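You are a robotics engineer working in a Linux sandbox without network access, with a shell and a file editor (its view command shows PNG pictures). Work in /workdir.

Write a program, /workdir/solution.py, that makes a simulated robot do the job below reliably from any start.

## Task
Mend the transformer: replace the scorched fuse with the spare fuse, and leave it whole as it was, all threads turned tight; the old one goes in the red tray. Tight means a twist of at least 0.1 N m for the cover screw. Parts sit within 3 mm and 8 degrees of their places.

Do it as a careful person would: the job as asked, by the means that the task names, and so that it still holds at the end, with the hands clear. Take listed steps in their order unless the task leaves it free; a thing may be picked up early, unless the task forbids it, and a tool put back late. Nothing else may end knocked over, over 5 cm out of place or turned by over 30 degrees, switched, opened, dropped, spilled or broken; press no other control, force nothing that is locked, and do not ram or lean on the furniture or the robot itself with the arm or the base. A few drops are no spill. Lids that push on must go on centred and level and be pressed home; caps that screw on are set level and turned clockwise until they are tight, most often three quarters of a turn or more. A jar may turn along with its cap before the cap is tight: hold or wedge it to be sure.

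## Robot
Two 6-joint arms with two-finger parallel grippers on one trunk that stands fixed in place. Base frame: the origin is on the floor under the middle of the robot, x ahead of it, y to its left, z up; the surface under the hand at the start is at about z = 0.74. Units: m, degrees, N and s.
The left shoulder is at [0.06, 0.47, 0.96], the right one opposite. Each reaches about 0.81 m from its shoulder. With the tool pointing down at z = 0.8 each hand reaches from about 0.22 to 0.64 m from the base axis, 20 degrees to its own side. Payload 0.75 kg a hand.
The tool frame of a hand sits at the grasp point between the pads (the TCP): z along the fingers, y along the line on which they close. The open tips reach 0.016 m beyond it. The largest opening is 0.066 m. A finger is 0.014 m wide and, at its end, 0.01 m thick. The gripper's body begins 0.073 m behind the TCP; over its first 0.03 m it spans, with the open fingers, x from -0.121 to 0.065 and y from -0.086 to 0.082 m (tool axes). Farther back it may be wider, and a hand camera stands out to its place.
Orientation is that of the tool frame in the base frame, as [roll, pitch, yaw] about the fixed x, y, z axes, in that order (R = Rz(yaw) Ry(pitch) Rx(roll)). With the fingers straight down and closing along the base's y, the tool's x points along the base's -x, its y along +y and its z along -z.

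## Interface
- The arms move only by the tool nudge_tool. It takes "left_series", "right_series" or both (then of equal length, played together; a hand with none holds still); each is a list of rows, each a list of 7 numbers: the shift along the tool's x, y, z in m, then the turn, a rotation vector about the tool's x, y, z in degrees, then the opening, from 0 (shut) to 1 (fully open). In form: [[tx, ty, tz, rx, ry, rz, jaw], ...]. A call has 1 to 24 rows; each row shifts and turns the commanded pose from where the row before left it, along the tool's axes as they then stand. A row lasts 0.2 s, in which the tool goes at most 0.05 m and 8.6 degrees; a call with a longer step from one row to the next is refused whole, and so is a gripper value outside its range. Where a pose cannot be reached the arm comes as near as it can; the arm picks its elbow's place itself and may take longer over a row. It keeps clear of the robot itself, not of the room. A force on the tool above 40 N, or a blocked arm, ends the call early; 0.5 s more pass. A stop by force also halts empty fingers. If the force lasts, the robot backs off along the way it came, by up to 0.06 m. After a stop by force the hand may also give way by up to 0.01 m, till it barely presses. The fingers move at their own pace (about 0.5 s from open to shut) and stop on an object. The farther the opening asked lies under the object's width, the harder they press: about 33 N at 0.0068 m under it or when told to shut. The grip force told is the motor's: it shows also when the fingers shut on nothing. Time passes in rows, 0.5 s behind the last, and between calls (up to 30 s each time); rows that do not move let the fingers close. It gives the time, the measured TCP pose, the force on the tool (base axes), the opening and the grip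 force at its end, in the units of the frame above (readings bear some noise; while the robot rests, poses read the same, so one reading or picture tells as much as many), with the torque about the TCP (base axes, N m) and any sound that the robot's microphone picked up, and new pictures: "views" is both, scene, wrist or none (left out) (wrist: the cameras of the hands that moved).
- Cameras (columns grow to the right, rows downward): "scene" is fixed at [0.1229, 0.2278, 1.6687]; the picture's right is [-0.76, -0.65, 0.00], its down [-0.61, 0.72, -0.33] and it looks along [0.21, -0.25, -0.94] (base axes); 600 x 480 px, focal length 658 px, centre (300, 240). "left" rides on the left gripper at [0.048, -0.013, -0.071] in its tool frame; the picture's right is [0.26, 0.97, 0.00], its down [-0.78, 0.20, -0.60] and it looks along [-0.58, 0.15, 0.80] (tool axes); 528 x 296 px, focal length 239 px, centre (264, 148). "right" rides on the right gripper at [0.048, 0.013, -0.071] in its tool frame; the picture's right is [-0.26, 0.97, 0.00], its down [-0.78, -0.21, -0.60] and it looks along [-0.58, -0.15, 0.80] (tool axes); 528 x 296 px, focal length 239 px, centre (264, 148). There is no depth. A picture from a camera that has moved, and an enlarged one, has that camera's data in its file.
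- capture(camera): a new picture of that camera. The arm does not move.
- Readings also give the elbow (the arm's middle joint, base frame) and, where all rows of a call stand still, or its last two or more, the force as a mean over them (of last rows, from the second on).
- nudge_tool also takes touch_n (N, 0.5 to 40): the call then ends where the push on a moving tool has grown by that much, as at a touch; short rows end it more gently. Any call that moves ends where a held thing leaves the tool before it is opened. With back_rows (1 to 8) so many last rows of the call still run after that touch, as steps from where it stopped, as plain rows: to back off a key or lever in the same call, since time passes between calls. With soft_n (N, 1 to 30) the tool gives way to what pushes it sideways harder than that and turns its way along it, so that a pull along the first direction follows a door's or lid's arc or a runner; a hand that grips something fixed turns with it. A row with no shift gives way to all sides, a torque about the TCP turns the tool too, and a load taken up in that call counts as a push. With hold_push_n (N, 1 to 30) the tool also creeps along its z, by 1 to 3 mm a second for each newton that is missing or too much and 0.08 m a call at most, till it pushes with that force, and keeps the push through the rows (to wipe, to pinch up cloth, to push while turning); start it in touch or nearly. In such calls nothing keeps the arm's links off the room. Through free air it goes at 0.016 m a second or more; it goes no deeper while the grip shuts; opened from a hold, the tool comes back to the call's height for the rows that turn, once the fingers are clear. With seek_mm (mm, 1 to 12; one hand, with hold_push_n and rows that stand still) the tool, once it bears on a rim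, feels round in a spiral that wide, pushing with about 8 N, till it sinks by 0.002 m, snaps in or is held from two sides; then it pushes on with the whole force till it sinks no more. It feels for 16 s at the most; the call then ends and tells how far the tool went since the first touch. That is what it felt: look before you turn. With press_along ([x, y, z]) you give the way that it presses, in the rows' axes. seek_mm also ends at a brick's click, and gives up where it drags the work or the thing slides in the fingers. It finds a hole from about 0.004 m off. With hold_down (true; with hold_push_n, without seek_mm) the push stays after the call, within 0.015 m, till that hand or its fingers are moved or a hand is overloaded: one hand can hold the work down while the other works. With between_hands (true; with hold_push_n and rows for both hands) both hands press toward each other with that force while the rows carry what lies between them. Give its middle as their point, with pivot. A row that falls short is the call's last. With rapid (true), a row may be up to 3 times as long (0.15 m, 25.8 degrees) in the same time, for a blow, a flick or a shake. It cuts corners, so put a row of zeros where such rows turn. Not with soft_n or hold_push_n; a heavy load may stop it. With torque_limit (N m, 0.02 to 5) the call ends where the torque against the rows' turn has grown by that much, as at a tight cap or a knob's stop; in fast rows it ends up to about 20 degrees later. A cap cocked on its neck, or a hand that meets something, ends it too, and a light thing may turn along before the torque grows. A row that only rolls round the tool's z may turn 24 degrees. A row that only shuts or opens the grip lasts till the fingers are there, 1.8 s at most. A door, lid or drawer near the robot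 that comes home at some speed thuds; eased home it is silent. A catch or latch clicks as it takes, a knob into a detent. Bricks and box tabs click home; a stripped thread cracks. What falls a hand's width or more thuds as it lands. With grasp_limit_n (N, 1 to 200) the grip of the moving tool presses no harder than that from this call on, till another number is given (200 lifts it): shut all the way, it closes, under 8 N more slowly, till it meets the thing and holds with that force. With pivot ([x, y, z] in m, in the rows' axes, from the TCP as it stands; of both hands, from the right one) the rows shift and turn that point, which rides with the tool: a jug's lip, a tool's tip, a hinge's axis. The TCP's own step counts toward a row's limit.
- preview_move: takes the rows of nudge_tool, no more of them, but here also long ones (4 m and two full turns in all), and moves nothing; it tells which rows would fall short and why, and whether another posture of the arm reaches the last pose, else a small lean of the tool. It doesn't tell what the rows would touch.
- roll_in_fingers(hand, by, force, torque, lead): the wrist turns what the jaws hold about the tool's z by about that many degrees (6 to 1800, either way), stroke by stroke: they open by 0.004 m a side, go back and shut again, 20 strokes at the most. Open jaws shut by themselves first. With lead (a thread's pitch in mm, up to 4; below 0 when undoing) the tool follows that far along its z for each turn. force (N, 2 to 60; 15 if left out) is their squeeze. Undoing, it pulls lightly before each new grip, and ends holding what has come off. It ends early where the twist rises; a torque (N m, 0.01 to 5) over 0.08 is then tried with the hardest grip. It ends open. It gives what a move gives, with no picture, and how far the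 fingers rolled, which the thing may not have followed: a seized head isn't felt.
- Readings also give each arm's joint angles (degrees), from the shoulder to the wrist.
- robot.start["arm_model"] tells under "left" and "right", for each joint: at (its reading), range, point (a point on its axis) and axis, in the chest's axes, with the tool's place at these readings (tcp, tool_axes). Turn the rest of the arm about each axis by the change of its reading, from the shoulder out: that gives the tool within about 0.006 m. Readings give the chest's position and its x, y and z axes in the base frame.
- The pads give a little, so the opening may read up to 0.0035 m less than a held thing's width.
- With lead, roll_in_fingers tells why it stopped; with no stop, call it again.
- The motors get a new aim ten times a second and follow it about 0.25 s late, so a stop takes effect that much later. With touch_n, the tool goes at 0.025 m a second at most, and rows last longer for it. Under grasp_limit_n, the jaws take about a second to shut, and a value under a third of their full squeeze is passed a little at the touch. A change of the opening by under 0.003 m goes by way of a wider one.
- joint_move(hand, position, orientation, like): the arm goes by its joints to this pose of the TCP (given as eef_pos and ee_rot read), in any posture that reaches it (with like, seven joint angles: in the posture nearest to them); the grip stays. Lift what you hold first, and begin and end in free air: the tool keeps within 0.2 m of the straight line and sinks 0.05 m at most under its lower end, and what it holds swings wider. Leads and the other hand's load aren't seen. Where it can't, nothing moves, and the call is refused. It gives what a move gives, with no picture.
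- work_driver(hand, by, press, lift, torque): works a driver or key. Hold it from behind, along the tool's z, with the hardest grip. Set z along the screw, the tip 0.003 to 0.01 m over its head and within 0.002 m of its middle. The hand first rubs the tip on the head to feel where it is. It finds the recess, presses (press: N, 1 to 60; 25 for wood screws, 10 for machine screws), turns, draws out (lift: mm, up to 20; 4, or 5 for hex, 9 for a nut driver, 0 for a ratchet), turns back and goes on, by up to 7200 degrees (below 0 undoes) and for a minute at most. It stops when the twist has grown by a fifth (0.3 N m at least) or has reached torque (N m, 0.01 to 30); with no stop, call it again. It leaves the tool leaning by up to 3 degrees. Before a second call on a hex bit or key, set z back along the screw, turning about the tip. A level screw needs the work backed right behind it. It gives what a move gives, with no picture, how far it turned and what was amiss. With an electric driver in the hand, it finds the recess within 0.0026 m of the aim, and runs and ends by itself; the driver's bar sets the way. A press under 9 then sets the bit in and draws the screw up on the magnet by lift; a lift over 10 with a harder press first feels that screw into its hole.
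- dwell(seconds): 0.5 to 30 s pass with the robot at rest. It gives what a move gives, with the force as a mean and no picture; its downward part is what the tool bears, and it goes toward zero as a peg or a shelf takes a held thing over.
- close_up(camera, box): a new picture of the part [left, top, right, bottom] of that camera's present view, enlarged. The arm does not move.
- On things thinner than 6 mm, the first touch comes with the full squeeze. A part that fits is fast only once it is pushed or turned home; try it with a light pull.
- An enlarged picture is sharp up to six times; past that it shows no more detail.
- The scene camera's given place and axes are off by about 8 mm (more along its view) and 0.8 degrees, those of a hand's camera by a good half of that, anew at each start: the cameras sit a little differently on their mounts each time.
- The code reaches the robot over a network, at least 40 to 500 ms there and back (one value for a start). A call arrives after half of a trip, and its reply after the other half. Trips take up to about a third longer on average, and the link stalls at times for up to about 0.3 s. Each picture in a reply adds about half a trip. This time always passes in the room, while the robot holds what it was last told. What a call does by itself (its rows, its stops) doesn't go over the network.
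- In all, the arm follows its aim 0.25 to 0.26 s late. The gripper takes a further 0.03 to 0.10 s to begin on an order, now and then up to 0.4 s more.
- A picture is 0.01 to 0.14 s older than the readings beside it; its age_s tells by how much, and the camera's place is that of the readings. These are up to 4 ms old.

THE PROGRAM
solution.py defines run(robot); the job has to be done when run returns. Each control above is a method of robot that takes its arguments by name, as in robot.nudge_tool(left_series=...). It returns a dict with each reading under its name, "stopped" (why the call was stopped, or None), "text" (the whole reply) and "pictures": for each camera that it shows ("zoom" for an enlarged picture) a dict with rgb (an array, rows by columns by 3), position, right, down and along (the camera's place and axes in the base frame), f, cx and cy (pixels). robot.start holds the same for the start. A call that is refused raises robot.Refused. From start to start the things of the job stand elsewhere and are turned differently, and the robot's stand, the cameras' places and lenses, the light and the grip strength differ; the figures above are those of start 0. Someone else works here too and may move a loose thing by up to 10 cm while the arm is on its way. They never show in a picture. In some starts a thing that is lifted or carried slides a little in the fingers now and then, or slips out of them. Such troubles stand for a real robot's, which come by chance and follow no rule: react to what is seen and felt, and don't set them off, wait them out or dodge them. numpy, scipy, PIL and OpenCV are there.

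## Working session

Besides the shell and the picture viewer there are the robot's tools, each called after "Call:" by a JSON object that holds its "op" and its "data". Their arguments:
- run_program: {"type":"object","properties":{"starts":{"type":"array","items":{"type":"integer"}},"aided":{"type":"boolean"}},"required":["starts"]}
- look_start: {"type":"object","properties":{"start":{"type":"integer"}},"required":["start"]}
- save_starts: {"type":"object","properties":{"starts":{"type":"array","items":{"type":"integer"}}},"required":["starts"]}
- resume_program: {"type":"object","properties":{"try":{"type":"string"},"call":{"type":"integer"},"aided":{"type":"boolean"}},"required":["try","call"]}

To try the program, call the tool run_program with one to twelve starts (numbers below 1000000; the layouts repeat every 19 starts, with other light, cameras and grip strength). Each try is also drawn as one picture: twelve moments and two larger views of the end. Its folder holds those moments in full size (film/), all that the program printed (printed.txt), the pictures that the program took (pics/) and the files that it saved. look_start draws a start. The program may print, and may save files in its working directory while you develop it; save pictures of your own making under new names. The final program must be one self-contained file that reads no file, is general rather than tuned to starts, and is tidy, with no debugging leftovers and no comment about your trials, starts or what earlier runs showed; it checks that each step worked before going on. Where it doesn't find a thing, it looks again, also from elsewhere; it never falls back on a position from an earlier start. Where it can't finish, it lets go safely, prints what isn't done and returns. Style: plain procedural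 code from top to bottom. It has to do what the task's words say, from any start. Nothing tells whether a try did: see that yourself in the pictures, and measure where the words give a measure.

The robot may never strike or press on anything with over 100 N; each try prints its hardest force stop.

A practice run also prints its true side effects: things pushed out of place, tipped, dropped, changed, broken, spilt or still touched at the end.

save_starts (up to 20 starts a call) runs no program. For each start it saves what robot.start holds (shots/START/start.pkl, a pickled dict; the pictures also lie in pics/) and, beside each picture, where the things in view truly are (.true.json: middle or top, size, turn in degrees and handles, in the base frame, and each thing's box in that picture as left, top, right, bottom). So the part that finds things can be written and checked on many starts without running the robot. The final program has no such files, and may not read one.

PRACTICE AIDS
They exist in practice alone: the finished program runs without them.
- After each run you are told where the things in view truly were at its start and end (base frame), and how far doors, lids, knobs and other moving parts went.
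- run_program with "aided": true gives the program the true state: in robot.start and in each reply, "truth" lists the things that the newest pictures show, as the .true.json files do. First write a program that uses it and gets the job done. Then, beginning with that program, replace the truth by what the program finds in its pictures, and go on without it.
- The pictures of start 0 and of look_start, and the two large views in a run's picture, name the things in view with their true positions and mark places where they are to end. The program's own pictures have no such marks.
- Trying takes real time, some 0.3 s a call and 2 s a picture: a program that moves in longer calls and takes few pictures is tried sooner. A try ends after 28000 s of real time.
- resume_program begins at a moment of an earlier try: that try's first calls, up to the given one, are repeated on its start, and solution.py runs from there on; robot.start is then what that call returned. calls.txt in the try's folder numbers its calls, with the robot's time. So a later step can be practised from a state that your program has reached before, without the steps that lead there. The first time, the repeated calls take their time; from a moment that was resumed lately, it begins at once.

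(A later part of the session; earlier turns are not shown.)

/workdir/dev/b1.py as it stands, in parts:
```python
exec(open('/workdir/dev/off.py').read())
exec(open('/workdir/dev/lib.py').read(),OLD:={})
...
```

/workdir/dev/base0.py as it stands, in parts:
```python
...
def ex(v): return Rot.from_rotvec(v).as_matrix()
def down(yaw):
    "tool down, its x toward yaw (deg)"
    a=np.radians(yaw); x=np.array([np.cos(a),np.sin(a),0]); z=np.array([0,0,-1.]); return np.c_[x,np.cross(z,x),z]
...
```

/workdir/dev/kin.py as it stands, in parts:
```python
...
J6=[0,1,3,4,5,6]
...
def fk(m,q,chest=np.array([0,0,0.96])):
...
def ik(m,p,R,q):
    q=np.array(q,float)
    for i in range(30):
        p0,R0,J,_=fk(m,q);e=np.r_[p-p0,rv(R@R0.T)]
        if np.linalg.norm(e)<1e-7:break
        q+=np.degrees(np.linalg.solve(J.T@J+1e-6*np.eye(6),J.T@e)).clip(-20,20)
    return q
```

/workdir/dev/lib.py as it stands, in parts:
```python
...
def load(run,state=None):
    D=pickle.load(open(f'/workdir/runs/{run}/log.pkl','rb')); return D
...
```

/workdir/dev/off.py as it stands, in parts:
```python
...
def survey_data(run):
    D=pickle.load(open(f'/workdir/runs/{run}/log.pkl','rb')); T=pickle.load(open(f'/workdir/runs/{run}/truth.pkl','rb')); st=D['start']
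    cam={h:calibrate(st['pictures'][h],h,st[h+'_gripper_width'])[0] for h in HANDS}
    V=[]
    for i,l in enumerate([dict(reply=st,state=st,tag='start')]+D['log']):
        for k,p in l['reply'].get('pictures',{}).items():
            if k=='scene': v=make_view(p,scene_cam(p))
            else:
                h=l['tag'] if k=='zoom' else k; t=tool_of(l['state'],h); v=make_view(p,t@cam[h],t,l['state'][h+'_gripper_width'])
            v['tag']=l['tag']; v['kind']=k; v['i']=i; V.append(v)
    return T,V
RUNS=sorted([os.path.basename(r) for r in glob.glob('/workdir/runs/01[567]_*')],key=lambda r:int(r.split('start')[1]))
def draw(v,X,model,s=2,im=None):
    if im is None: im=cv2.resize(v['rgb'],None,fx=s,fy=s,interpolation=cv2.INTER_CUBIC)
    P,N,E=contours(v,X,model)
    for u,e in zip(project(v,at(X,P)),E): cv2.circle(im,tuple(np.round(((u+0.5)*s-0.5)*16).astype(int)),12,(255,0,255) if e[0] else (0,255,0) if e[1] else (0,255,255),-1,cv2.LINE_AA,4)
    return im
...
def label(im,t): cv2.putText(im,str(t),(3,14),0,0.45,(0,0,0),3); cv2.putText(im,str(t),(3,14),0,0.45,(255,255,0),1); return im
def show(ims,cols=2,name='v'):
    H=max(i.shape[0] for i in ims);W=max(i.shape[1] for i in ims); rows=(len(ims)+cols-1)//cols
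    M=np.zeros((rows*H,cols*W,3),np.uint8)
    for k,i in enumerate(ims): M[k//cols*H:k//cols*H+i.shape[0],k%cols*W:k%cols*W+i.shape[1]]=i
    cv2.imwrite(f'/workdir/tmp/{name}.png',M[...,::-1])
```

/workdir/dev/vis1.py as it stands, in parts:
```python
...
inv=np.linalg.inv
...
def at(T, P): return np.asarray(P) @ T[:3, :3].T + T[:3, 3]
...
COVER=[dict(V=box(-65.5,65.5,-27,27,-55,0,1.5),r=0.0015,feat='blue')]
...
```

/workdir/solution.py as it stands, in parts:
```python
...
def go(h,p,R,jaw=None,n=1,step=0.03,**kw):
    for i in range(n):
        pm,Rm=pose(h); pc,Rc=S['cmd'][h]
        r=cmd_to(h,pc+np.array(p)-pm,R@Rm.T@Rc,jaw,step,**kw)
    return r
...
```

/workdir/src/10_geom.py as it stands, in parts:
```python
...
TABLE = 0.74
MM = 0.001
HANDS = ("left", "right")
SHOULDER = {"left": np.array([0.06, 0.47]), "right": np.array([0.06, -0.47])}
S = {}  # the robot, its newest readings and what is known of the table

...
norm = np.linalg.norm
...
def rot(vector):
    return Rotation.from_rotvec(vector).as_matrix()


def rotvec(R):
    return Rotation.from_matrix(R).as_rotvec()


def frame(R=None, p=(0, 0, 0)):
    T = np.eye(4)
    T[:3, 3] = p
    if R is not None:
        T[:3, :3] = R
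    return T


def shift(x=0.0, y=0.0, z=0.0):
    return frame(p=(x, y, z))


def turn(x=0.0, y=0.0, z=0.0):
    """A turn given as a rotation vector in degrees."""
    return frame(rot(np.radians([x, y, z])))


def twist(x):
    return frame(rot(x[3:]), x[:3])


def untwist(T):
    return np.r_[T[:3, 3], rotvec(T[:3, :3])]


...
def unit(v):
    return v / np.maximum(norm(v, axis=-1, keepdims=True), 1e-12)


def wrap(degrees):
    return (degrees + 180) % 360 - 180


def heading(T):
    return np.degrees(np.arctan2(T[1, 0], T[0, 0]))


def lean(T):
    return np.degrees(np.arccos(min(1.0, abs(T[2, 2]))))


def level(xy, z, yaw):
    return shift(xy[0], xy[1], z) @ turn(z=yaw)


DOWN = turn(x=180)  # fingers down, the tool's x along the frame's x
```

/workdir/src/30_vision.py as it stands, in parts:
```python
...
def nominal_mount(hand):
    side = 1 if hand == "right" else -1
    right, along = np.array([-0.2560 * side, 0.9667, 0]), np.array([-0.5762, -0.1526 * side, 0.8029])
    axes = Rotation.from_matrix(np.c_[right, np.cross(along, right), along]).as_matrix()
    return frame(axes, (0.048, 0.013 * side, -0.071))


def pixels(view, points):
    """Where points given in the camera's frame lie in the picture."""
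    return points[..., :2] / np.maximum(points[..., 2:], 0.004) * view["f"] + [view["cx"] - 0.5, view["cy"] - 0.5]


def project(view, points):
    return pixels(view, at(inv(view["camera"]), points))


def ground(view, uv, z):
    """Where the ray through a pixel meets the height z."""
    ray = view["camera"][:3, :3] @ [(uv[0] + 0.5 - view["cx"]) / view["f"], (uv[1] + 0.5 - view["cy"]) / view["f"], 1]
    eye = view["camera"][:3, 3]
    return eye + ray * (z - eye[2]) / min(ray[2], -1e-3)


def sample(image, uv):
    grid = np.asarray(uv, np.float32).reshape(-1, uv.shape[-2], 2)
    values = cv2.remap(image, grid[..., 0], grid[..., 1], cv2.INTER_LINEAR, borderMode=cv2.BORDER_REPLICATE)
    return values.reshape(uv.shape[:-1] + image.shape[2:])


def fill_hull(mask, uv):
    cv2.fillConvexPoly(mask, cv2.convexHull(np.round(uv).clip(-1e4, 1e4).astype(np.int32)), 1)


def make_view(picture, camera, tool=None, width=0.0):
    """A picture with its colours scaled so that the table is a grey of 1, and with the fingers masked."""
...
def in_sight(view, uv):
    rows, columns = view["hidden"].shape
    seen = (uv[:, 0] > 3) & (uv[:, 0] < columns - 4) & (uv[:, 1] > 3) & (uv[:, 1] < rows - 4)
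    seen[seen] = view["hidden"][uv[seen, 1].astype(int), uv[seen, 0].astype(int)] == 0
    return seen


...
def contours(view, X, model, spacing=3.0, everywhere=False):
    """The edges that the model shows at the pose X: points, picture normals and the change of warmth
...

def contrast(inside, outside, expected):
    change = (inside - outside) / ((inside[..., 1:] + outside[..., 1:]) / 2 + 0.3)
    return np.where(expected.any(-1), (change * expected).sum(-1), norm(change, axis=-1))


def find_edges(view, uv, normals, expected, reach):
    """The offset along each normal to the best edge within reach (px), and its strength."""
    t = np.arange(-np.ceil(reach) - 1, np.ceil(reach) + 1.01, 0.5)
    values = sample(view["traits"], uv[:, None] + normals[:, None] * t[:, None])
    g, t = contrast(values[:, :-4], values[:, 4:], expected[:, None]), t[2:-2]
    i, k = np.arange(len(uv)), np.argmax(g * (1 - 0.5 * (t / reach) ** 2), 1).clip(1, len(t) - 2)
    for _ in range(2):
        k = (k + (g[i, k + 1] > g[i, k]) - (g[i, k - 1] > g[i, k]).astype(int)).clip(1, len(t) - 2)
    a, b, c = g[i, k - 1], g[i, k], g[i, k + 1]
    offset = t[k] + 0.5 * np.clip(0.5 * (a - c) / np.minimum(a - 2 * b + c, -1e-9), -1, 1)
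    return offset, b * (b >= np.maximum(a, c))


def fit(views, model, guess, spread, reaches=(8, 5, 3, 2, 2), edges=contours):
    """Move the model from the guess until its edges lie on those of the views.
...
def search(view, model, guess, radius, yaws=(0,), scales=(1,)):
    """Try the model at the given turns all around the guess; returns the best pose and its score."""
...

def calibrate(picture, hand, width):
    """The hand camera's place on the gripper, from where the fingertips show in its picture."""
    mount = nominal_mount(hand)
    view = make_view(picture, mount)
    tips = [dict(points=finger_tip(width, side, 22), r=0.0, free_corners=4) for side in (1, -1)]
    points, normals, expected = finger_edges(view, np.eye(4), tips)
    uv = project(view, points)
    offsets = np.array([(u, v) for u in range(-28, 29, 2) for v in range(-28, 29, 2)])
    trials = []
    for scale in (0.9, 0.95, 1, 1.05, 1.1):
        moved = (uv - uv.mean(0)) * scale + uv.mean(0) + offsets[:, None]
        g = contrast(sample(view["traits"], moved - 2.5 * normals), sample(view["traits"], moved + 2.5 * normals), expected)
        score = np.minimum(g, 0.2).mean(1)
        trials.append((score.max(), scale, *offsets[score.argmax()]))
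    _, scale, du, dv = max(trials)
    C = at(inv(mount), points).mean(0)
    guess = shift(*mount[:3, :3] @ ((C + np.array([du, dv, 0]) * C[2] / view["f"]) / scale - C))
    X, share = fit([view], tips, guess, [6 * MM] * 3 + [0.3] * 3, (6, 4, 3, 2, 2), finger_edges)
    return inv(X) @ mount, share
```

View /workdir/tmp/v.png

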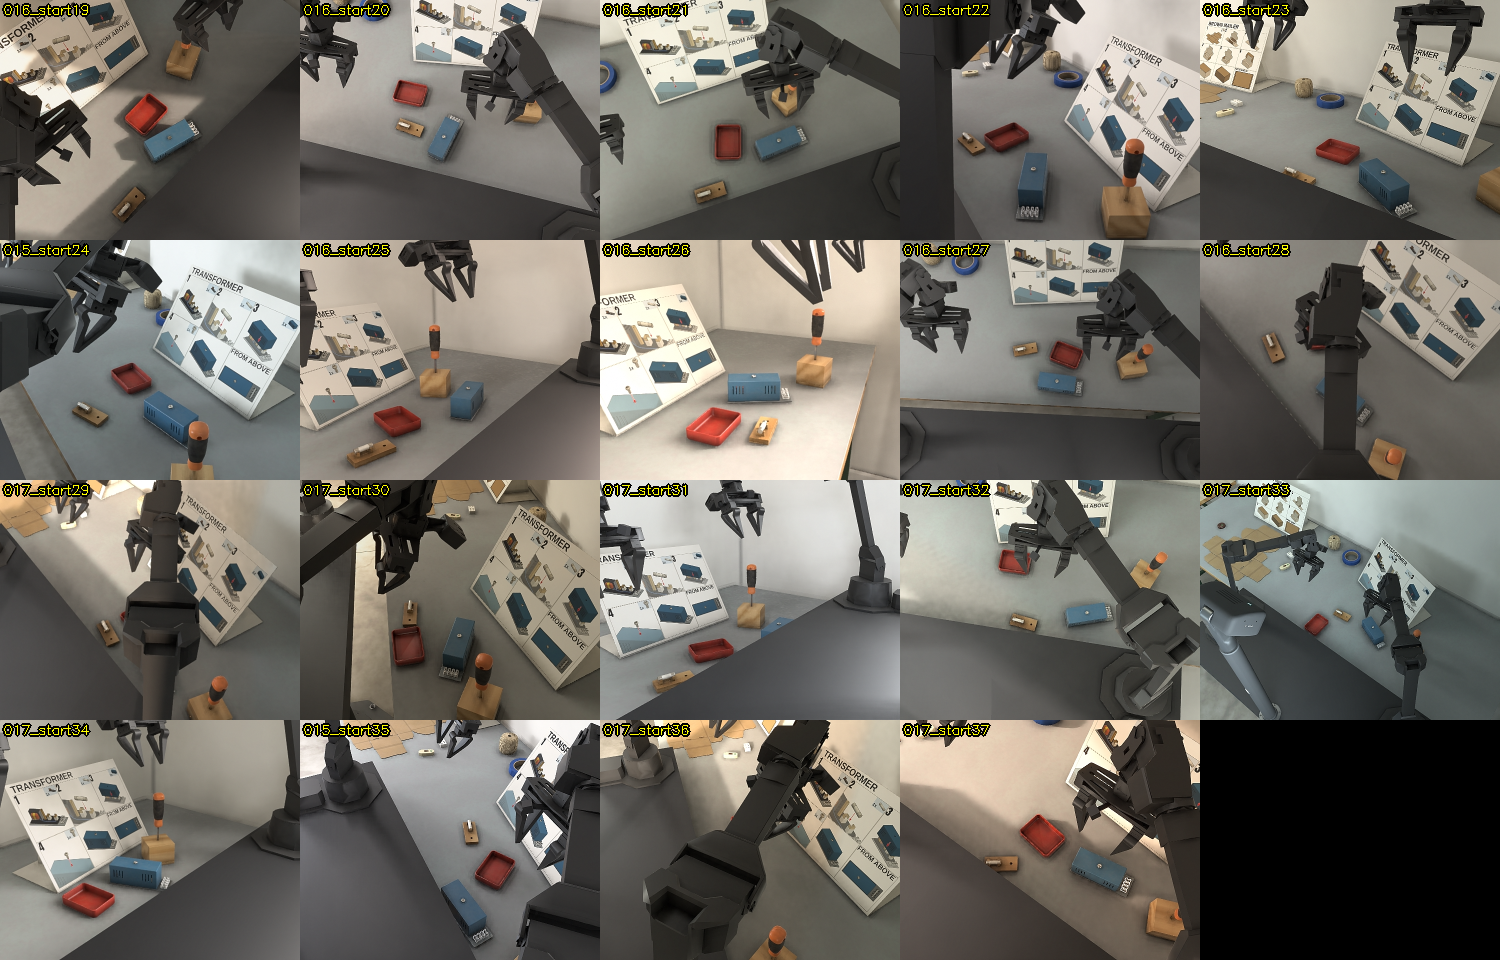

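```bash
cd /workdir; python3 - <<'E'
import re
p='src/30_vision.py'; s=open(p).read()
s=s.replace('''def contrast(inside, outside, expected):
    change = (inside - outside) / ((inside[..., 1:] + outside[..., 1:]) / 2 + 0.3)
''','''def contrast(inside, outside, expected, light=None):
    change = (inside - outside) / (((inside + outside)[..., 1:] / 2 if light is None else light) + 0.3)
''')
s=s.replace('''    g, t = contrast(values[:, :-4], values[:, 4:], expected[:, None]), t[2:-2]
''','''    g, t = contrast(values[:, :-4], values[:, 4:], expected[:, None], values[..., 1:].mean(1, keepdims=True)), t[2:-2]
''')
s=s.replace('''def calibrate(picture, hand, width):
    """The hand camera's place on the gripper, from where the fingertips show in its picture."""
    mount = nominal_mount(hand)
    view = make_view(picture, mount)
''','''def calibrate(pictures, hand, width):
    """The hand camera's place on the gripper, from where the fingertips show in its pictures."""
    mount = nominal_mount(hand)
    view = make_view(dict(pictures[0], rgb=np.mean([p["rgb"] for p in pictures], 0)), mount)
''')
open(p,'w').write(s)
p='dev/off.py'; s=open(p).read()
s=s.replace("calibrate(st['pictures'][h],h,","calibrate([st['pictures'][h]]+[l['reply']['pictures'][h] for l in D['log'][:4] if h in l['reply'].get('pictures',{})],h,")
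open(p,'w').write(s)
E
cat > dev/b2.py <<'E'
exec(open('/workdir/dev/off.py').read())
ALL={}
for r in RUNS:
    D=pickle.load(open(f'/workdir/runs/{r}/log.pkl','rb')); st=D['start']; o=r
    for h in HANDS:
        pics=[st['pictures'][h]]+[l['reply']['pictures'][h] for l in D['log'][:4] if h in l['reply'].get('pictures',{})]
        M,q=calibrate(pics,h,st[h+'_gripper_width']); d=np.array([untwist(inv(M)@calibrate([p],h,st[h+'_gripper_width'])[0])[:3]*1e3 for p in pics])
        o+=f" {h} q{q:.2f} dz={d[:,2].round(1)} off={untwist(inv(nominal_mount(h))@M)[:3].round(3)*1e3} f={pics[0]['f']:.0f}"
    print(o)
    ALL[r]=survey_data(r)
pickle.dump(ALL,open('tmp/all.pkl','wb'))
pts={'blue transformer cover':[0.03,0,0.028],'red tray':[0,0,-0.008],'wooden tool stand':[0.022,0.022,0.033],'wooden fuse rest':[0.01,0,0.001]}
for n,p in pts.items():
    C=[]
    for r,(T,V) in ALL.items():
        for v in V:
            if v['kind']!='scene': continue
            u=project(v,at(level(T[n]['centre'],T[n]['centre'][2],T[n]['yaw']),[p]))
            if in_sight(v,u)[0]:
                c=v['colour'][int(u[0,1]),int(u[0,0])]
                if np.ptp(c)>0.2*c.mean(): C.append(np.r_[c/c.sum(),c.mean()])
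    print(n,len(C)); print(np.percentile(C,[3,20,50,80,97],axis=0).T)
E
python3 dev/b2.py
```

```text
016_start19 left q1.00 dz=[ 0.  -0.  -0.1 -0. ] off=[-0.  0.  2.] f=239 right q1.00 dz=[-0.  -0.1 -0.   0.1] off=[-2. -1.  7.] f=239
016_start20 left q1.00 dz=[-0.  -0.  -0.1  0. ] off=[-0. -0.  5.] f=239 right q1.00 dz=[ 0.1 -0.1  0.   0.1] off=[ 4. -2. -5.] f=239
016_start21 left q1.00 dz=[-0.   7.9 -0.  -0. ] off=[ 1.  2. -0.] f=239 right q1.00 dz=[ 0.  -0.1 -0.   0. ] off=[4. 3. 5.] f=239
016_start22 left q1.00 dz=[ 0. -0. -0.  0.] off=[ 1. -1.  2.] f=239 right q1.00 dz=[-0.  -0.1 -0.   0. ] off=[-4.  2.  3.] f=239
016_start23 left q1.00 dz=[-0. -0.  0.  0.] off=[-1. -5. 12.] f=239 right q1.00 dz=[-0.  -0.  -0.1  0. ] off=[ 6. -1.  1.] f=239
015_start24 left q1.00 dz=[ 0.  0.  0. -0.] off=[-0.  4.  2.] f=239 right q1.00 dz=[ 0. -0. -0. -0.] off=[-4.  3.  1.] f=239
016_start25 left q1.00 dz=[ 0.1 -0.  -0.  -0. ] off=[-0.  5. -1.] f=239 right q1.00 dz=[-0.  -0.  -0.1  0. ] off=[ 1. -0.  2.] f=239
016_start26 left q1.00 dz=[-0. -0. -0.  0.] off=[-1.  1.  4.] f=239 right q1.00 dz=[-0.1 -0.  -0.   0.1] off=[ 1.  2. -5.] f=239
016_start27 left q1.00 dz=[-0.  0. -0.  0.] off=[-3. -3. 10.] f=239 right q1.00 dz=[-0.  -0.1 -0.1  0.1] off=[ 2. -3. -1.] f=239
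016_start28 left q1.00 dz=[-0. -0.  0.  0.] off=[ 2.  4. -2.] f=239 right q1.00 dz=[ 0.  -0.2 -0.   0.1] off=[-4.  6. -7.] f=239
017_start29 left q1.00 dz=[-0.1  0.  -0.1  0. ] off=[ 2. -0.  4.] f=239 right q0.95 dz=[ 0.  -0.   6.6  0.1] off=[2. 5. 3.] f=239
017_start30 left q1.00 dz=[ 0.  7.  0. -0.] off=[-3.  4. -5.] f=239 right q1.00 dz=[-0. -0. -0.  0.] off=[ 0. -1.  1.] f=239
017_start31 left q1.00 dz=[-0.   6.5 -0.  -0. ] off=[-2.  2. -2.] f=239 right q1.00 dz=[ 0. -0.  0.  0.] off=[ 0. -3. -7.] f=239
017_start32 left q1.00 dz=[-0. -0.  0. -0.] off=[-3. -0.  5.] f=239 right q1.00 dz=[ 0.  -0.  -0.1 -0. ] off=[ 2.  5. -5.] f=239
017_start33 left q1.00 dz=[-0. -0. -0.  0.] off=[ 2. -2.  9.] f=239 right q1.00 dz=[-0.  -0.   0.   0.1] off=[-0. -0.  9.] f=239
017_start34 left q1.00 dz=[ 0. -0. -0. -0.] off=[ 0.  3. -2.] f=239 right q1.00 dz=[0.  0.  0.1 0. ] off=[-0.  1. -3.] f=239
015_start35 left q1.00 dz=[ 0.1 -0.1 -0.  -0. ] off=[ 0. -1. -0.] f=239 right q1.00 dz=[ 0.  -0.1 -0.1  0. ] off=[-0. -2.  3.] f=239
017_start36 left q0.95 dz=[-0.  -0.2 -5.4 -0. ] off=[-0.  2. -6.] f=239 right q1.00 dz=[-0.  -0.  -0.   0.1] off=[ 3. -0. -4.] f=239
017_start37 left q1.00 dz=[ 0.  -0.  -0.1  0. ] off=[0. 5. 1.] f=239 right q1.00 dz=[-0.  -0.1 -0.2  0.1] off=[1. 3. 9.] f=239
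blue transformer cover 33
[[0.23 0.24 0.25 0.26 0.27]
 [0.34 0.34 0.34 0.34 0.34]
 [0.39 0.4  0.41 0.42 0.43]
 [0.55 0.68 0.79 0.95 1.29]]
red tray 34
[[0.48 0.54 0.56 0.58 0.6 ]
 [0.22 0.23 0.24 0.24 0.27]
 [0.17 0.19 0.21 0.22 0.25]
 [0.51 0.58 0.7  0.83 1.19]]
wooden tool stand 25
[[0.38 0.41 0.42 0.43 0.52]
 [0.3  0.33 0.33 0.34 0.34]
 [0.18 0.23 0.24 0.25 0.28]
 [0.48 0.76 0.99 1.08 1.2 ]]
wooden fuse rest 31
[[0.39 0.42 0.43 0.44 0.47]
 [0.33 0.33 0.33 0.34 0.34]
 [0.19 0.23 0.24 0.25 0.28]
 [0.38 0.61 0.75 0.83 0.99]]
```

```bash
cd /workdir; python3 - <<'E'
p='src/30_vision.py'; s=open(p).read()
a=s.index("    trials = []\n    for scale in (0.9")
s=s[:a]+'''    C, fits = at(inv(mount), points).mean(0), []
    for scale in (0.88, 0.92, 0.96, 1, 1.04, 1.08, 1.12):
        moved = (uv - uv.mean(0)) * scale + uv.mean(0) + offsets[:, None]
        g = contrast(sample(view["traits"], moved - 2 * normals), sample(view["traits"], moved + 2 * normals), expected)
        du, dv = offsets[np.minimum(g, 0.2).mean(1).argmax()]
        guess = shift(*mount[:3, :3] @ ((C + np.array([du, dv, 0]) * C[2] / view["f"]) / scale - C))
        fits.append(fit([view], tips, guess, [6 * MM] * 3 + [0.3] * 3, (5, 4, 3, 2, 2), finger_edges))
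    X, share = max(fits, key=lambda f: f[1])
    return inv(X) @ mount, share


'''
open(p,'w').write(s)
E
cat > src/40_detect.py <<'E'
# ---------------------------------------------------------------- finding things by colour and shape

# z: height of the model's origin; area: of the thing seen from above (m^2); period: of its symmetry (degrees)
THINGS = {"cover": dict(model=COVER, colour="blue", z=TABLE + 60 * MM, area=0.0071, period=180),
          "tray": dict(model=TRAY, colour="red", z=TABLE + 24 * MM, area=0.0088, period=180),
          "rest": dict(model=BOARD + FUSE, colour="wood", z=TABLE + 24 * MM, area=0.0032, period=360),
          "stand": dict(model=STAND, colour="wood", z=TABLE + 66 * MM, area=0.0064, period=90)}


def colour_mask(view, name):
    c = view["colour"]
    total = c.sum(2) + 0.15
    r, g, b = (c[..., i] / total for i in range(3))
    if name == "blue":
        return b - r > 0.075
    if name == "red":
        return (r - g > 0.14) & (g - b < 0.09)
    return (r - b > 0.085) & (r - g < 0.16) & (g - b > 0.035)


def on_table(point):
    return 0.1 < point[0] < 0.75 and abs(point[1]) < 0.7


def shape_mask(view, X, parts):
    mask = np.zeros_like(view["hidden"])
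    for part in parts:
        fill_hull(mask, project(view, at(X, part["points"])))
    return mask


def colour_match(view, X, model, mask):
    """How well the colour fills the thing's outline and stops there, from 0 to 1."""
    shape = shape_mask(view, X, model[:1])
    free = (view["hidden"] == 0) & (shape_mask(view, X, model[1:]) == 0)
    inside = (shape > 0) & free
    ring = (cv2.dilate(shape, np.ones((13, 13), np.uint8)) > cv2.dilate(shape, np.ones((7, 7), np.uint8))) & free
    if inside.sum() < 30 or ring.sum() < 30:
        return 0.0
    return mask[inside].mean() * max(0.0, 1 - 2 * mask[ring].mean())


def sightings(view, name):
    """Every place where the view may show the thing, as (score, pose)."""
    thing = THINGS[name]
    model, mask = thing["model"], colour_mask(view, thing["colour"])
    middle = model[0]["points"].mean(0)
    count, _, stats, centres = cv2.connectedComponentsWithStats(
        cv2.morphologyEx(mask.astype(np.uint8), cv2.MORPH_OPEN, np.ones((3, 3), np.uint8)))
    found = []
    for i in range(1, count):
        spot = ground(view, centres[i], thing["z"] + middle[2])
        C = at(inv(view["camera"]), spot)
        size = stats[i, cv2.CC_STAT_AREA] * (C[2] / view["f"]) ** 2 / thing["area"]
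        if not on_table(spot) or not 0.2 < size < 3.5:
            continue
        X, _ = search(view, model, shift(*spot - middle), 0.03, range(0, thing["period"], 12))
        X, share = fit([view], model, X, [0.02, 0.02, 0.008, 2, 2, 15], (6, 4, 3, 2))
        seen = len(contours(view, X, model)[0]) / max(1, len(contours(view, X, model, everywhere=True)[0]))
        found.append((share * np.sqrt(seen) * colour_match(view, X, model, mask), X))
    return found


E
cat > dev/b3.py <<'E'
exec(open('/workdir/dev/off.py').read())
ALL=pickle.load(open('tmp/all.pkl','rb'))
N={'cover':'blue transformer cover','tray':'red tray','rest':'spare fuse','stand':'wooden tool stand'}
R={}; t0=time.time()
for r,(T,V) in ALL.items():
    o=r[-2:]
    for n in N:
        L=[]
        for k,v in enumerate(V):
            if v['i']>3: continue
            for sc,X in sightings(v,n):
                L.append((sc,k,X,norm(X[:2,3]-T[N[n]]['centre'][:2]),(heading(X)-T[N[n]]['yaw']+THINGS[n]['period']/2)%THINGS[n]['period']-THINGS[n]['period']/2))
        L.sort(key=lambda l:-l[0]); R[r,n]=L
        good=[l for l in L if l[3]<0.06]; bad=[l for l in L if l[3]>=0.06]
        o+=f" | {n} "+(f"{good[0][0]:.2f}{V[good[0][1]]['kind'][0]} e{good[0][3]*1e3:2.0f} y{good[0][4]:4.0f} n{sum(l[0]>0.3 for l in good)}" if good else 'none')+(f" bad {bad[0][0]:.2f}" if bad else '         ')
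    print(o)
print((time.time()-t0)/19)
pickle.dump(R,open('tmp/R.pkl','wb'))
E
python3 dev/b3.py
```

```text
19 | cover 0.95s e 8 y  -1 n4 bad 0.18 | tray 0.94s e12 y   0 n5          | rest 0.93l e24 y   3 n4 bad 0.38 | stand 0.81s e 9 y   1 n5 bad 0.28
20 | cover 0.90s e13 y  -0 n5 bad 0.38 | tray 0.91l e 3 y  -0 n6          | rest 0.93s e10 y   0 n6 bad 0.13 | stand 0.85r e13 y  -4 n3 bad 0.18
21 | cover 0.98r e 7 y   3 n5 bad 0.31 | tray 0.91s e 9 y  -1 n6          | rest 0.99l e14 y   0 n5 bad 0.22 | stand 0.82r e13 y   3 n4 bad 0.38
22 | cover 0.98r e28 y  -1 n3 bad 0.29 | tray 0.92l e31 y  -2 n4          | rest 0.78l e33 y  -1 n5 bad 0.12 | stand 0.89s e20 y   0 n5 bad 0.29
23 | cover 0.92s e 6 y   1 n6 bad 0.21 | tray 0.93l e20 y  -1 n5          | rest 0.87l e20 y  -1 n4 bad 0.39 | stand 0.90r e14 y   1 n5 bad 0.25
24 | cover 0.99r e29 y   1 n4 bad 0.22 | tray 0.93l e13 y  -2 n5          | rest 0.78l e16 y  -2 n5 bad 0.28 | stand 0.79r e26 y  -0 n3 bad 0.37
25 | cover 0.93s e10 y  -1 n4 bad 0.32 | tray 0.92l e 8 y   2 n4          | rest 0.94l e 9 y   1 n4 bad 0.19 | stand 0.97s e11 y  -0 n4 bad 0.30
26 | cover 0.99s e 8 y   0 n3 bad 0.06 | tray 0.96l e17 y  -5 n5          | rest 0.82s e 9 y   1 n4 bad 0.16 | stand 0.97s e 6 y   1 n5 bad 0.16
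27 | cover 0.98s e11 y  -0 n6 bad 0.37 | tray 0.79r e 9 y  -0 n6          | rest 0.85l e23 y   2 n6 bad 0.27 | stand 0.84r e 3 y  -2 n5 bad 0.14
28 | cover 0.98r e16 y  -1 n4 bad 0.22 | tray 0.93l e14 y   0 n3          | rest 0.92l e15 y  -1 n5 bad 0.21 | stand 0.70r e21 y  -1 n3 bad 0.23
29 | cover 0.92r e25 y  -0 n5 bad 0.44 | tray 0.85l e11 y  -1 n6          | rest 0.85l e 9 y  -2 n6 bad 0.20 | stand 0.71r e26 y  -1 n3 bad 0.47
30 | cover 0.92r e17 y  -3 n5 bad 0.48 | tray 0.91s e 6 y  -0 n6          | rest 0.96l e24 y   0 n7 bad 0.15 | stand 0.94r e18 y  -2 n5 bad 0.20
31 | cover 0.98r e 7 y   4 n2 bad 0.30 | tray 0.86l e 3 y  -1 n7          | rest 0.86l e 1 y  -1 n6 bad 0.18 | stand 0.94s e26 y  -1 n6 bad 0.23
32 | cover 0.98r e22 y  -0 n5 bad 0.32 | tray 0.90l e11 y   1 n6          | rest 0.90s e17 y  -1 n6 bad 0.20 | stand 0.78r e29 y   0 n3 bad 0.36
33 | cover 0.99s e15 y  -1 n5 bad 0.27 | tray 0.93l e13 y  -1 n6          | rest 0.93l e 8 y  -1 n6 bad 0.27 | stand 0.87r e15 y   0 n3 bad 0.44
34 | cover 0.99s e14 y   0 n5 bad 0.29 | tray 0.85l e26 y   2 n5 bad 0.33 | rest 0.89l e22 y  -2 n3 bad 0.37 | stand 0.71r e21 y  -3 n5 bad 0.26
35 | cover 0.66r e15 y  -0 n4 bad 0.21 | tray 0.95l e23 y   1 n5          | rest 0.76s e 8 y  -0 n6 bad 0.28 | stand 0.70r e11 y   0 n3 bad 0.18
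36 | cover 0.94r e16 y  -2 n7 bad 0.28 | tray 0.93l e27 y   2 n6          | rest 0.92s e 1 y  -0 n5 bad 0.32 | stand 0.84r e 8 y  -2 n4 bad 0.55
37 | cover 0.99s e11 y   1 n3 bad 0.22 | tray 0.96l e 5 y   2 n5          | rest 0.97l e 0 y   2 n5 bad 0.44 | stand 0.78s e16 y   1 n5 bad 0.26
12.783151990488955
```

```bash
cd /workdir; python3 - <<'E'
import pickle,numpy as np
np.set_printoptions(precision=3,suppress=True,linewidth=200)
st=pickle.load(open('shots/0/start.pkl','rb'))
m=st['arm_model']['right']
for k in m: print(k,m[k])
print([k for k in st])
exec(open('dev/lib.py').read())
q0=np.array(st['right_joint angles'])[J6]
for z in (0.78,0.85,0.95,1.05):
  for t in (0,10,20,30):
    o=''
    for d in (0.3,0.4,0.5,0.55,0.58,0.6,0.62,0.65,0.68,0.7,0.72):
        az=np.radians(55); p=np.array([0.06+d*np.cos(az),-0.47+d*np.sin(az),z]); R=ex(np.radians(-t)*np.array([-np.sin(az),np.cos(az),0]))@down(55+180)
        q=ik(m,p,R,q0); e=np.linalg.norm(fk(m,q)[0]-p)
        o+=f" {d}:"+(f"{q[1]:.0f}/{q[2]:.0f}/{q[4]:.0f}" if e<1e-4 else '-')
    print(z,t,o)
E
tail -5 runs/014_start4/out.txt | cut -c1-250
```

```text
at [53.96, 25.65, 0.0, 67.52, 0.18, 87.82, 53.66]
range [[-175.0, 175.0], [-104.0, 70.0], [0.0, 0.0], [2.0, 178.0], [-175.0, 175.0], [-105.0, 126.0], [-175.0, 175.0]]
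point [[0.06, -0.47, -0.0481], [0.06, -0.47, 0.0], [0.06, -0.47, 0.0], [0.168, -0.3216, 0.2447], [0.2855, -0.1601, 0.2336], [0.3442, -0.0794, 0.2281], [0.3429, -0.0807, 0.1234]]
axis [[0.0, 0.0, 1.0], [-0.8086, 0.5884, 0.0], [0.0, 0.0, 0.0], [-0.8086, 0.5884, 0.0], [0.5875, 0.8074, -0.0553], [-0.8085, 0.5885, 0.0031], [-0.0127, -0.0122, -0.9998]]
slides [False, False, False, False, False, False, False]
tcp [0.3417, -0.0818, 0.0284]
tool_axes [[-0.9999, -0.0043, 0.012], [-0.0044, 0.9999, -0.0121], [-0.0119, -0.0122, -0.9999]]
['stopped', 'text', 'clock', 'left_eef_pos', 'left_ee_rot', 'left_force', 'left_ft_torque', 'left_gripper_width', 'left_grasp_force', 'left_joint angles', 'left_elbow', 'right_eef_pos', 'right_ee_rot', 'right_force', 'right_ft_torque', 'right_gripper_width', 'right_grasp_force', 'right_joint angles', 'right_elbow', 'chest position', 'chest axes', 'pictures', 'arm_model']
0.78 0  0.3:16/132/33 0.4:28/108/44 0.5:43/80/58 0.55:52/61/67 0.58:60/45/75 0.6:69/27/84 0.62:- 0.65:- 0.68:- 0.7:- 0.72:-
0.78 10  0.3:12/139/19 0.4:24/117/29 0.5:37/91/42 0.55:46/75/50 0.58:52/63/56 0.6:56/53/61 0.62:62/41/67 0.65:- 0.68:- 0.7:- 0.72:-
0.78 20  0.3:11/146/3 0.4:22/125/14 0.5:34/100/26 0.55:41/86/33 0.58:46/76/38 0.6:50/68/42 0.62:54/60/46 0.65:62/44/54 0.68:- 0.7:- 0.72:-
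0.78 30  0.3:12/153/-14 0.4:21/132/-3 0.5:32/109/10 0.55:38/95/17 0.58:42/86/21 0.6:46/80/25 0.62:49/73/28 0.65:55/61/34 0.68:63/45/42 0.7:72/27/52 0.72:-
0.85 0  0.3:4/129/47 0.4:19/106/55 0.5:36/77/67 0.55:47/57/76 0.58:56/40/84 0.6:- 0.62:- 0.65:- 0.68:- 0.7:- 0.72:-
0.85 10  0.3:-1/136/35 0.4:14/115/41 0.5:30/88/52 0.55:39/72/59 0.58:46/60/65 0.6:51/50/69 0.62:58/36/76 0.65:- 0.68:- 0.7:- 0.72:-
0.85 20  0.3:-5/144/21 0.4:11/123/27 0.5:26/98/36 0.55:34/84/42 0.58:39/74/47 0.6:43/66/51 0.62:48/57/55 0.65:57/40/63 0.68:- 0.7:- 0.72:-
0.85 30  0.3:-7/151/6 0.4:8/130/11 0.5:22/107/20 0.55:30/94/26 0.58:35/85/30 0.6:38/79/33 0.62:42/71/37 0.65:49/59/42 0.68:57/42/51 0.7:68/21/61 0.72:-
0.95 0  0.3:-7/119/67 0.4:11/97/72 0.5:30/67/83 0.55:44/44/93 0.58:- 0.6:- 0.62:- 0.65:- 0.68:- 0.7:- 0.72:-
0.95 10  0.3:-13/126/57 0.4:5/106/59 0.5:23/79/67 0.55:34/62/75 0.58:42/47/81 0.6:50/32/88 0.62:- 0.65:- 0.68:- 0.7:- 0.72:-
0.95 20  0.3:-19/134/45 0.4:-0/114/46 0.5:17/90/52 0.55:27/75/58 0.58:33/64/62 0.6:38/56/66 0.62:44/45/71 0.65:- 0.68:- 0.7:- 0.72:-
0.95 30  0.3:-24/141/33 0.4:-5/123/32 0.5:13/100/37 0.55:22/87/42 0.58:27/78/45 0.6:31/71/48 0.62:36/63/51 0.65:44/49/58 0.68:57/23/70 0.7:- 0.72:-
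1.05 0  0.3:-11/104/87 0.4:8/82/90 0.5:31/46/103 0.55:- 0.58:- 0.6:- 0.62:- 0.65:- 0.68:- 0.7:- 0.72:-
1.05 10  0.3:-18/111/77 0.4:1/91/78 0.5:22/62/86 0.55:37/38/96 0.58:- 0.6:- 0.62:- 0.65:- 0.68:- 0.7:- 0.72:-
1.05 20  0.3:-24/118/66 0.4:-5/100/65 0.5:14/75/70 0.55:26/58/76 0.58:34/43/82 0.6:43/27/90 0.62:- 0.65:- 0.68:- 0.7:- 0.72:-
1.05 30  0.3:-30/125/55 0.4:-11/109/52 0.5:8/87/55 0.55:18/72/59 0.58:25/62/63 0.6:30/53/66 0.62:36/43/71 0.65:- 0.68:- 0.7:- 0.72:-
47 t=175.4 p=[0.3192, -0.0928, 0.8245] r=[-177.9, 3.1, -28.1] F=[6.1, 9.3, -3.9] T=[-0.26, 0.1, 0.04] w=0.0656 g=0.0 stop=None  [base [0.326, -0.082, 0.768] y-119.0 t0 [0.74, 0.797]]
52 t=179.8 p=[0.3188, -0.0938, 0.8251] r=[-176.8, -1.6, 47.4] F=[5.8, 7.1, -4.2] T=[-0.02, 0.15, -0.02] w=0.0656 g=0.0 stop=None  [base [0.326, -0.082, 0.768] y-119.0 t0 [0.74, 0.797]]
56 t=183.9 p=[0.3198, -0.0899, 0.8231] r=[-177.4, 27.7, -26.7] F=[1.0, 1.4, 2.9] T=[-0.18, 0.19, 0.21] w=0.0656 g=0.0 stop=None  [base [0.326, -0.082, 0.768] y-119.0 t0 [0.74, 0.797]]
60 t=186.7 p=[0.2827, -0.0784, 0.8232] r=[-178.4, 3.0, -28.9] F=[5.1, 10.0, -3.3] T=[-0.2, 0.22, -0.07] w=0.0656 g=0.0 stop=None  [base [0.326, -0.082, 0.768] y-119.0 t0 [0.74, 0.797]]
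64 t=191.4 p=[0.3152, -0.0982, 0.8192] r=[176.1, 22.2, -119.8] F=[6.1, 7.7, -4.6] T=[-0.13, 0.23, -0.02] w=0.0656 g=0.1 stop=None  [base [0.326, -0.082, 0.768] y-119.0 t0 [0.74, 0.797]]
```

```bash
cd /workdir; python3 - <<'E'
p='src/10_geom.py'; s=open(p).read()
s=s.replace('''SHOULDER = {"left": np.array([0.06, 0.47]), "right": np.array([0.06, -0.47])}
''','')
open(p,'w').write(s)
E
cat > src/50_arm.py <<'E'
# ---------------------------------------------------------------- the arms

JOINTS = [0, 1, 3, 4, 5, 6]
SLACK = np.radians([0.22, 1.3, 0.4, 0.15, 0.3, 0.22])  # how far friction lets each joint's aim reverse unanswered
OPEN, NARROW, SHUT = 1.0, 0.3, 0.0
TIPS = 16 * MM  # from the TCP to the fingertips


def reading(hand, name):
    return S["now"][f"{hand}_{name}"]


def tool(hand):
    return frame(Rotation.from_euler("xyz", reading(hand, "ee_rot"), degrees=True).as_matrix(), reading(hand, "eef_pos"))


def width(hand):
    return reading(hand, "gripper_width")


def push(hand):
    """The upward force on the tool."""
    return reading(hand, "force")[2]


def heard(word):
    return any(word in line for line in S["sounds"])


def shoulder(hand):
    return np.array(S["model"][hand]["point"][1]) + S["now"]["chest position"]


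def bearing(hand, point):
    """The direction from the shoulder to a point (degrees)."""
    d = point[:2] - shoulder(hand)[:2]
    return np.degrees(np.arctan2(d[1], d[0]))


def wrist_roll(hand, T):
    """The last joint's angle at this pose of the tool."""
    return wrap(180 + bearing(hand, T[:3, 3]) - heading(T))


def stretch(hand, T):
    """How far the wrist is from the shoulder; the arm is straight at 0.61 m."""
    return norm(at(T, [0, 0, -0.2]) - shoulder(hand))


def within_reach(hand, T, limit=0.575):
    """The pose, leaned outward about the TCP as far as it takes to reach it."""
    a = np.radians(bearing(hand, T[:3, 3]))
    for angle in range(0, 46):
        leaned = frame(turn(angle * np.sin(a), -angle * np.cos(a))[:3, :3] @ T[:3, :3], T[:3, 3])
        if stretch(hand, leaned) <= limit:
            break
    return leaned


def jacobian(hand):
    model, T, points, axes = S["model"][hand], np.eye(4), [], []
    for j in JOINTS:
        point, axis = np.array(model["point"][j]), unit(np.array(model["axis"][j]))
        points.append(at(T, point))
        axes.append(T[:3, :3] @ axis)
        T = T @ shift(*point) @ turn(*axis * (reading(hand, "joint angles")[j] - model["at"][j])) @ shift(*-point)
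    return np.r_[np.cross(axes, at(T, model["tcp"]) - np.array(points)).T, np.transpose(axes)]


def gap(A, B):
    """From pose A to pose B, in the base frame's axes."""
    return np.r_[B[:3, 3] - A[:3, 3], rotvec(B[:3, :3] @ A[:3, :3].T)]


def advanced(T, d):
    return frame(rot(d[3:]) @ T[:3, :3], T[:3, 3] + d[:3])


def between(A, B, step=0.04, degrees=8.0):
    """Poses from A (left out) to B, no farther apart than a row may go."""
    d = gap(A, B)
    n = max(1, int(np.ceil(max(norm(d[:3]) / step, np.degrees(norm(d[3:])) / degrees))))
    return [advanced(A, d * k / n) for k in range(1, n + 1)]


def play(hand, path, **options):
    """Run through (pose, opening) pairs, the poses being relative to the hand's present aim.
    Returns why the arm stopped early, or None."""
    T, rows = np.eye(4), []
    for B, opening in path:
        x = untwist(inv(T) @ B)
        row = np.r_[x[:3].round(4), np.degrees(x[3:]).round(1)]
        T = T @ twist(np.r_[row[:3], np.radians(row[3:])])
        rows.append([*map(float, row), round(float(opening), 3)])
    S["sounds"] = []
    for i in range(0, len(rows), 24):
        S["now"] = S["robot"].nudge_tool(**{hand + "_series": rows[i:i + 24]}, **options)
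        S["jaw"][hand] = rows[i:i + 24][-1][6]
        S["sounds"] += [line for line in S["now"]["text"].split("\n") if "heard" in line]
        if S["now"]["stopped"]:
            say("STOPPED", S["now"]["stopped"])  #D
            break
    return S["now"]["stopped"]


def set_jaws(hand, opening, rows=2, **options):
    return play(hand, [(np.eye(4), opening)] * rows, **options)


def move(hand, goal, opening=None, via=(), step=0.04, rest=1, take_up=1.0, **options):
    """Take the hand from where it is measured to be to the goal, making up for the joints' friction."""
    opening = S["jaw"][hand] if opening is None else opening
    start, J = tool(hand), jacobian(hand)
    stations = [start, *via, goal]
    wanted = np.linalg.solve(J, gap(stations[-2], goal))
    extra = (np.sign(wanted) * SLACK / 2 - S["slack"][hand]) * np.clip(abs(wanted) / np.radians(0.1), 0, 1) * take_up
    stations[-1] = advanced(goal, J @ extra)
    poses = [T for A, B in zip(stations, stations[1:]) for T in between(A, B, step)]
    stopped = play(hand, [(inv(start) @ T, opening) for T in poses + poses[-1:] * rest], **options)
    done = np.linalg.solve(J, gap(stations[-2], tool(hand)))
    slack = np.clip(S["slack"][hand] + wanted + extra - done, -SLACK / 2, SLACK / 2)
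    S["slack"][hand] = np.where(abs(done) > np.radians(0.3), np.sign(done) * SLACK / 2, slack)
    return stopped


def settle(hand, goal, within=1 * MM, tries=3, opening=None):
    """Close in on the goal in free air; the height counts half."""
    for _ in range(tries):
        d = gap(tool(hand), goal)
        if norm(d[:3] * [1, 1, 0.5]) < within and norm(d[3:]) < np.radians(0.8):
            break
        move(hand, goal, opening, take_up=1.0 if norm(d[:3]) > 5 * MM else 0.7)


def hand_view(hand, picture=None):
    picture = picture or S["robot"].capture(camera=hand)["pictures"][hand]
    return make_view(picture, tool(hand) @ S["mount"][hand], tool(hand), width(hand))


def close_view(hand, point, size):
    """An enlarged picture about a point, at least size (m) high."""
    C = at(inv(tool(hand) @ S["mount"][hand]), point)
    lens = S["lens"][hand]
    full = np.array([lens["cx"], lens["cy"]])
    half = full * np.clip(size / 2 * lens["f"] / C[2] / full[1], 1 / 6, 1)
    middle = np.clip(pixels(lens, C), half, 2 * full - half)
    box = [int(round(b)) for b in (*(middle - half), *(middle + half))]
    return hand_view(hand, S["robot"].close_up(camera=hand, box=box)["pictures"]["zoom"])


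E
cat > dev/hook.py <<'E'
import pickle, time
np.set_printoptions(precision=2,suppress=True,linewidth=200)
K=np.array([1e3,1e3,1e3,57.3,57.3,57.3])
DEV=dict(n=0,truth={},views=[],n0=0)
class Spy:
    def __init__(s,r):
        s.r=r; s.start=r.start; s.Refused=r.Refused; s.see(r.start)
    def see(s,x):
        for t in x.get('truth',[]):
            if 'centre' in t: DEV['truth'][t['name']]=dict(t,n=DEV['n'])
    def __getattr__(s,k):
        f=getattr(s.r,k)
        def g(**kw):
            x=f(**kw)
            if k!='preview_move': DEV['n']+=1
            s.see(x); return x
        return g
_make_view=make_view
def make_view(picture,camera,tool=None,width=0.0):
    v=_make_view(picture,camera,tool,width); v['n']=DEV['n']+DEV['n0']
    if tool is not None or picture['rgb'].shape[0]==480: DEV['views'].append(dict(n=v['n'],picture={k:picture[k] for k in('rgb','f','cx','cy')},camera=camera,tool=tool,width=width))
    return v
def say(*a):
    with open('out.txt','a') as f: print(DEV['n']+DEV['n0'],f"t{S['now']['clock']:.0f}" if 'now' in S else '',*[round(x,3) if isinstance(x,float) else x for x in a],file=f)
def note(**kw): DEV.setdefault('notes',[]).append(dict(n=DEV['n']+DEV['n0'],**kw))
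def tr(*names):
    return ' '.join(f"[{n} {t['centre']} y{t['yaw']:.0f} t{t['tilt']}{'' if t['n']>=DEV['n']-1 else ' old'}]" for n in names for k,t in DEV['truth'].items() if k.endswith(n) or k.startswith(n+' fuse'))
def st(h): return f"F={reading(h,'force')} Tz={reading(h,'ft_torque')[2]} w={width(h)*1e3:.1f} {' '.join(S.get('sounds',[]))}"
def off(A,B): return (untwist(inv(A)@B)*K).round(1)
def mark(name,**kw):
    pickle.dump(dict(S={k:v for k,v in S.items() if k not in('robot','now')},n=DEV['n']+DEV['n0'],**kw),open(f'state_{name}.pkl','wb')); say('MARK',name)
def resume(robot,run,name):
    D=pickle.load(open(f'/workdir/runs/{run}/state_{name}.pkl','rb')); S.update(D['S']); S['robot']=robot; S['now']=robot.start; DEV['n0']=D['n']; return D
def dump(): pickle.dump(dict(views=DEV['views'],notes=DEV.get('notes',[])),open('views.pkl','wb'))
def spied(f):
    def g(robot):
        try: f(Spy(robot))
        finally: dump()
    return g
E
cat > dev/f1.py <<'E'
def old_resume(robot,run,name,n0):
    D=pickle.load(open(f'/workdir/runs/{run}/state_{name}.pkl','rb')); O=D['S']; DEV['n0']=n0
    S.update(robot=robot,now=robot.start,model=D['start']['arm_model'],jaw=O['jaw'],slack={h:np.zeros(6) for h in HANDS},mount=O['cam'],sounds=[],
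             lens={h:{k:D['start']['pictures'][h][k] for k in('f','cx','cy')} for h in HANDS})
    S['mount']={h:calibrate([D['start']['pictures'][h]],h,0.066)[0] for h in HANDS}; S['mount']['left']=O['cam']['left']
    return D
def grasp_pose(h,F,depth):
    c=[level(F[:2,3],F[2,3]+depth,heading(F)+a)@DOWN for a in (0,180)]
    return min(c,key=lambda T:abs(wrist_roll(h,T)))
def held(h,depth):
    v=hand_view(h); T=tool(h); X=T@shift(0,0,depth)
    X,sc=search(v,FUSE,X,0.006); X,q=fit([v],FUSE,X,[0.004,0.001,0.004,0.1,8,1]); note(model='FUSE',X=X)
    say('held',q,off(T,X),st(h),tr('spare')); return inv(T)@X
@spied
def run(robot):
    D=old_resume(robot,'014_start4','binned',91); S['base']=D['X']
    h='right'; move(h,level((0.33,-0.2),1.02,200)@DOWN)
    h='left'; F=level((0.277,0.166),0.764,-92); G=grasp_pose(h,F,0.011)
    move(h,shift(z=0.10)@G,via=[shift(z=0.22)@G]); v=hand_view(h)
    sc,F=max(sightings(v,'rest'),key=lambda s:s[0]); say('rest',sc,F[:3,3]*1e3,heading(F)); note(model='BOARD+FUSE',X=F)
    G=grasp_pose(h,F,0.011); settle(h,shift(z=0.03)@G,opening=NARROW+0.1,tries=2); v=hand_view(h)
    F,sc=search(v,BOARD+FUSE,F,0.01); F,q=fit([v],BOARD+FUSE,F,[0.005]*3+[2,2,3]); say('rest',q,F[:3,3]*1e3,heading(F),lean(F)); note(model='BOARD+FUSE',X=F)
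    G=grasp_pose(h,F,0.011); settle(h,shift(z=0.02)@G); move(h,G,step=0.012); say(off(G,tool(h)),st(h))
    set_jaws(h,SHUT); move(h,shift(z=0.06)@tool(h)); H=held(h,0.011)
    P=level((0.28,0.05),TABLE+0.005,-90); G=grasp_pose(h,P,H[2,3]); G[2,3]+=F[2,3]-0.764
    move(h,shift(z=0.05)@G); move(h,shift(z=0.008)@G); say(off(G,tool(h)),st(h))
    for dz in (0.003,0.0,-0.003):
        move(h,shift(z=dz)@G,views='wrist'); say(off(G,tool(h)),st(h),tr('spare'))
    set_jaws(h,NARROW,3,views='wrist'); say(st(h),tr('spare'))
    move(h,shift(z=0.05)@G,views='wrist'); say(st(h),tr('spare'))
    S['now']=robot.dwell(seconds=10); hand_view(h); say(tr('spare'))
    move(h,level((0.25,0.33),1.0,170)@DOWN,via=[shift(z=0.2)@G])
    mark('relay')
    h='right'; G=grasp_pose(h,P,0.011)
    move(h,shift(z=0.08)@G,via=[shift(z=0.17)@G],opening=OPEN); v=hand_view(h)
    F,sc=search(v,FUSE,P,0.03,range(-20,21,5)); F,q=fit([v],FUSE,F,[0.01,0.01,0.005,0.1,1,5]); say('fuse',sc,q,F[:3,3]*1e3,heading(F),tr('spare')); note(model='FUSE',X=F)
    G=grasp_pose(h,F,0.011); settle(h,shift(z=0.02)@G,opening=NARROW+0.1); v=hand_view(h)
    F,sc=search(v,FUSE,F,0.008); F,q=fit([v],FUSE,F,[0.01,0.01,0.005,0.1,1,5]); say('fuse',sc,q,F[:3,3]*1e3,heading(F),tr('spare')); note(model='FUSE',X=F)
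    G=grasp_pose(h,F,0.011); settle(h,shift(z=0.015)@G); move(h,G,step=0.012); say(off(G,tool(h)),st(h))
    set_jaws(h,SHUT); move(h,shift(z=0.10)@tool(h)); H=held(h,0.011)
    X=S['base']; G=grasp_pose(h,X@SEAT,0.011); move(h,shift(z=0.07)@G); v=hand_view(h)
    X,sc=search(v,BASE,X,0.015); X,q=fit([v],BASE,X,[0.005]*3+[2,2,3]); say('base',sc,q,off(S['base'],X)); note(model='BASE',X=X)
    S['base']=X; mark('over',H=H)
E
cat > mk.sh <<'E'
#!/bin/bash
cd /workdir; cat src/[1-8]*.py dev/hook.py "$@" > solution.py; python3 -m pyflakes solution.py 2>/dev/null | grep -v -e redefinition -e 'imported but' | head; python3 -c "import ast;ast.parse(open('/workdir/solution.py').read())"
E
cat > dev/sv.py <<'E'
"sv.py run cols scale [n ...] : draw noted fits on the views"
exec(open('/workdir/dev/off.py').read())
def views(run):
    D=pickle.load(open(glob.glob(f'/workdir/runs/{run}*/views.pkl')[0],'rb'))
    return {d['n']:dict(make_view(d['picture'],d['camera'],d['tool'],d['width']),n=d['n']) for d in D['views']},D['notes']
if __name__=='__main__':
    V,N=views(sys.argv[1]); s=float(sys.argv[3]); want=[int(a) for a in sys.argv[4:]] or list(V); ims=[]
    for n in want:
        v=V[n]; im=cv2.resize(v['rgb'],None,fx=s,fy=s,interpolation=cv2.INTER_CUBIC)
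        for t in N:
            if t['n']==n and 'model' in t: draw(v,t['X'],eval(t['model']) if isinstance(t['model'],str) else t['model'],s,im)
        ims.append(label(im,n))
    show(ims,int(sys.argv[2])); print(list(V))
E
./mk.sh dev/f1.py
```

```text
(no output)
```

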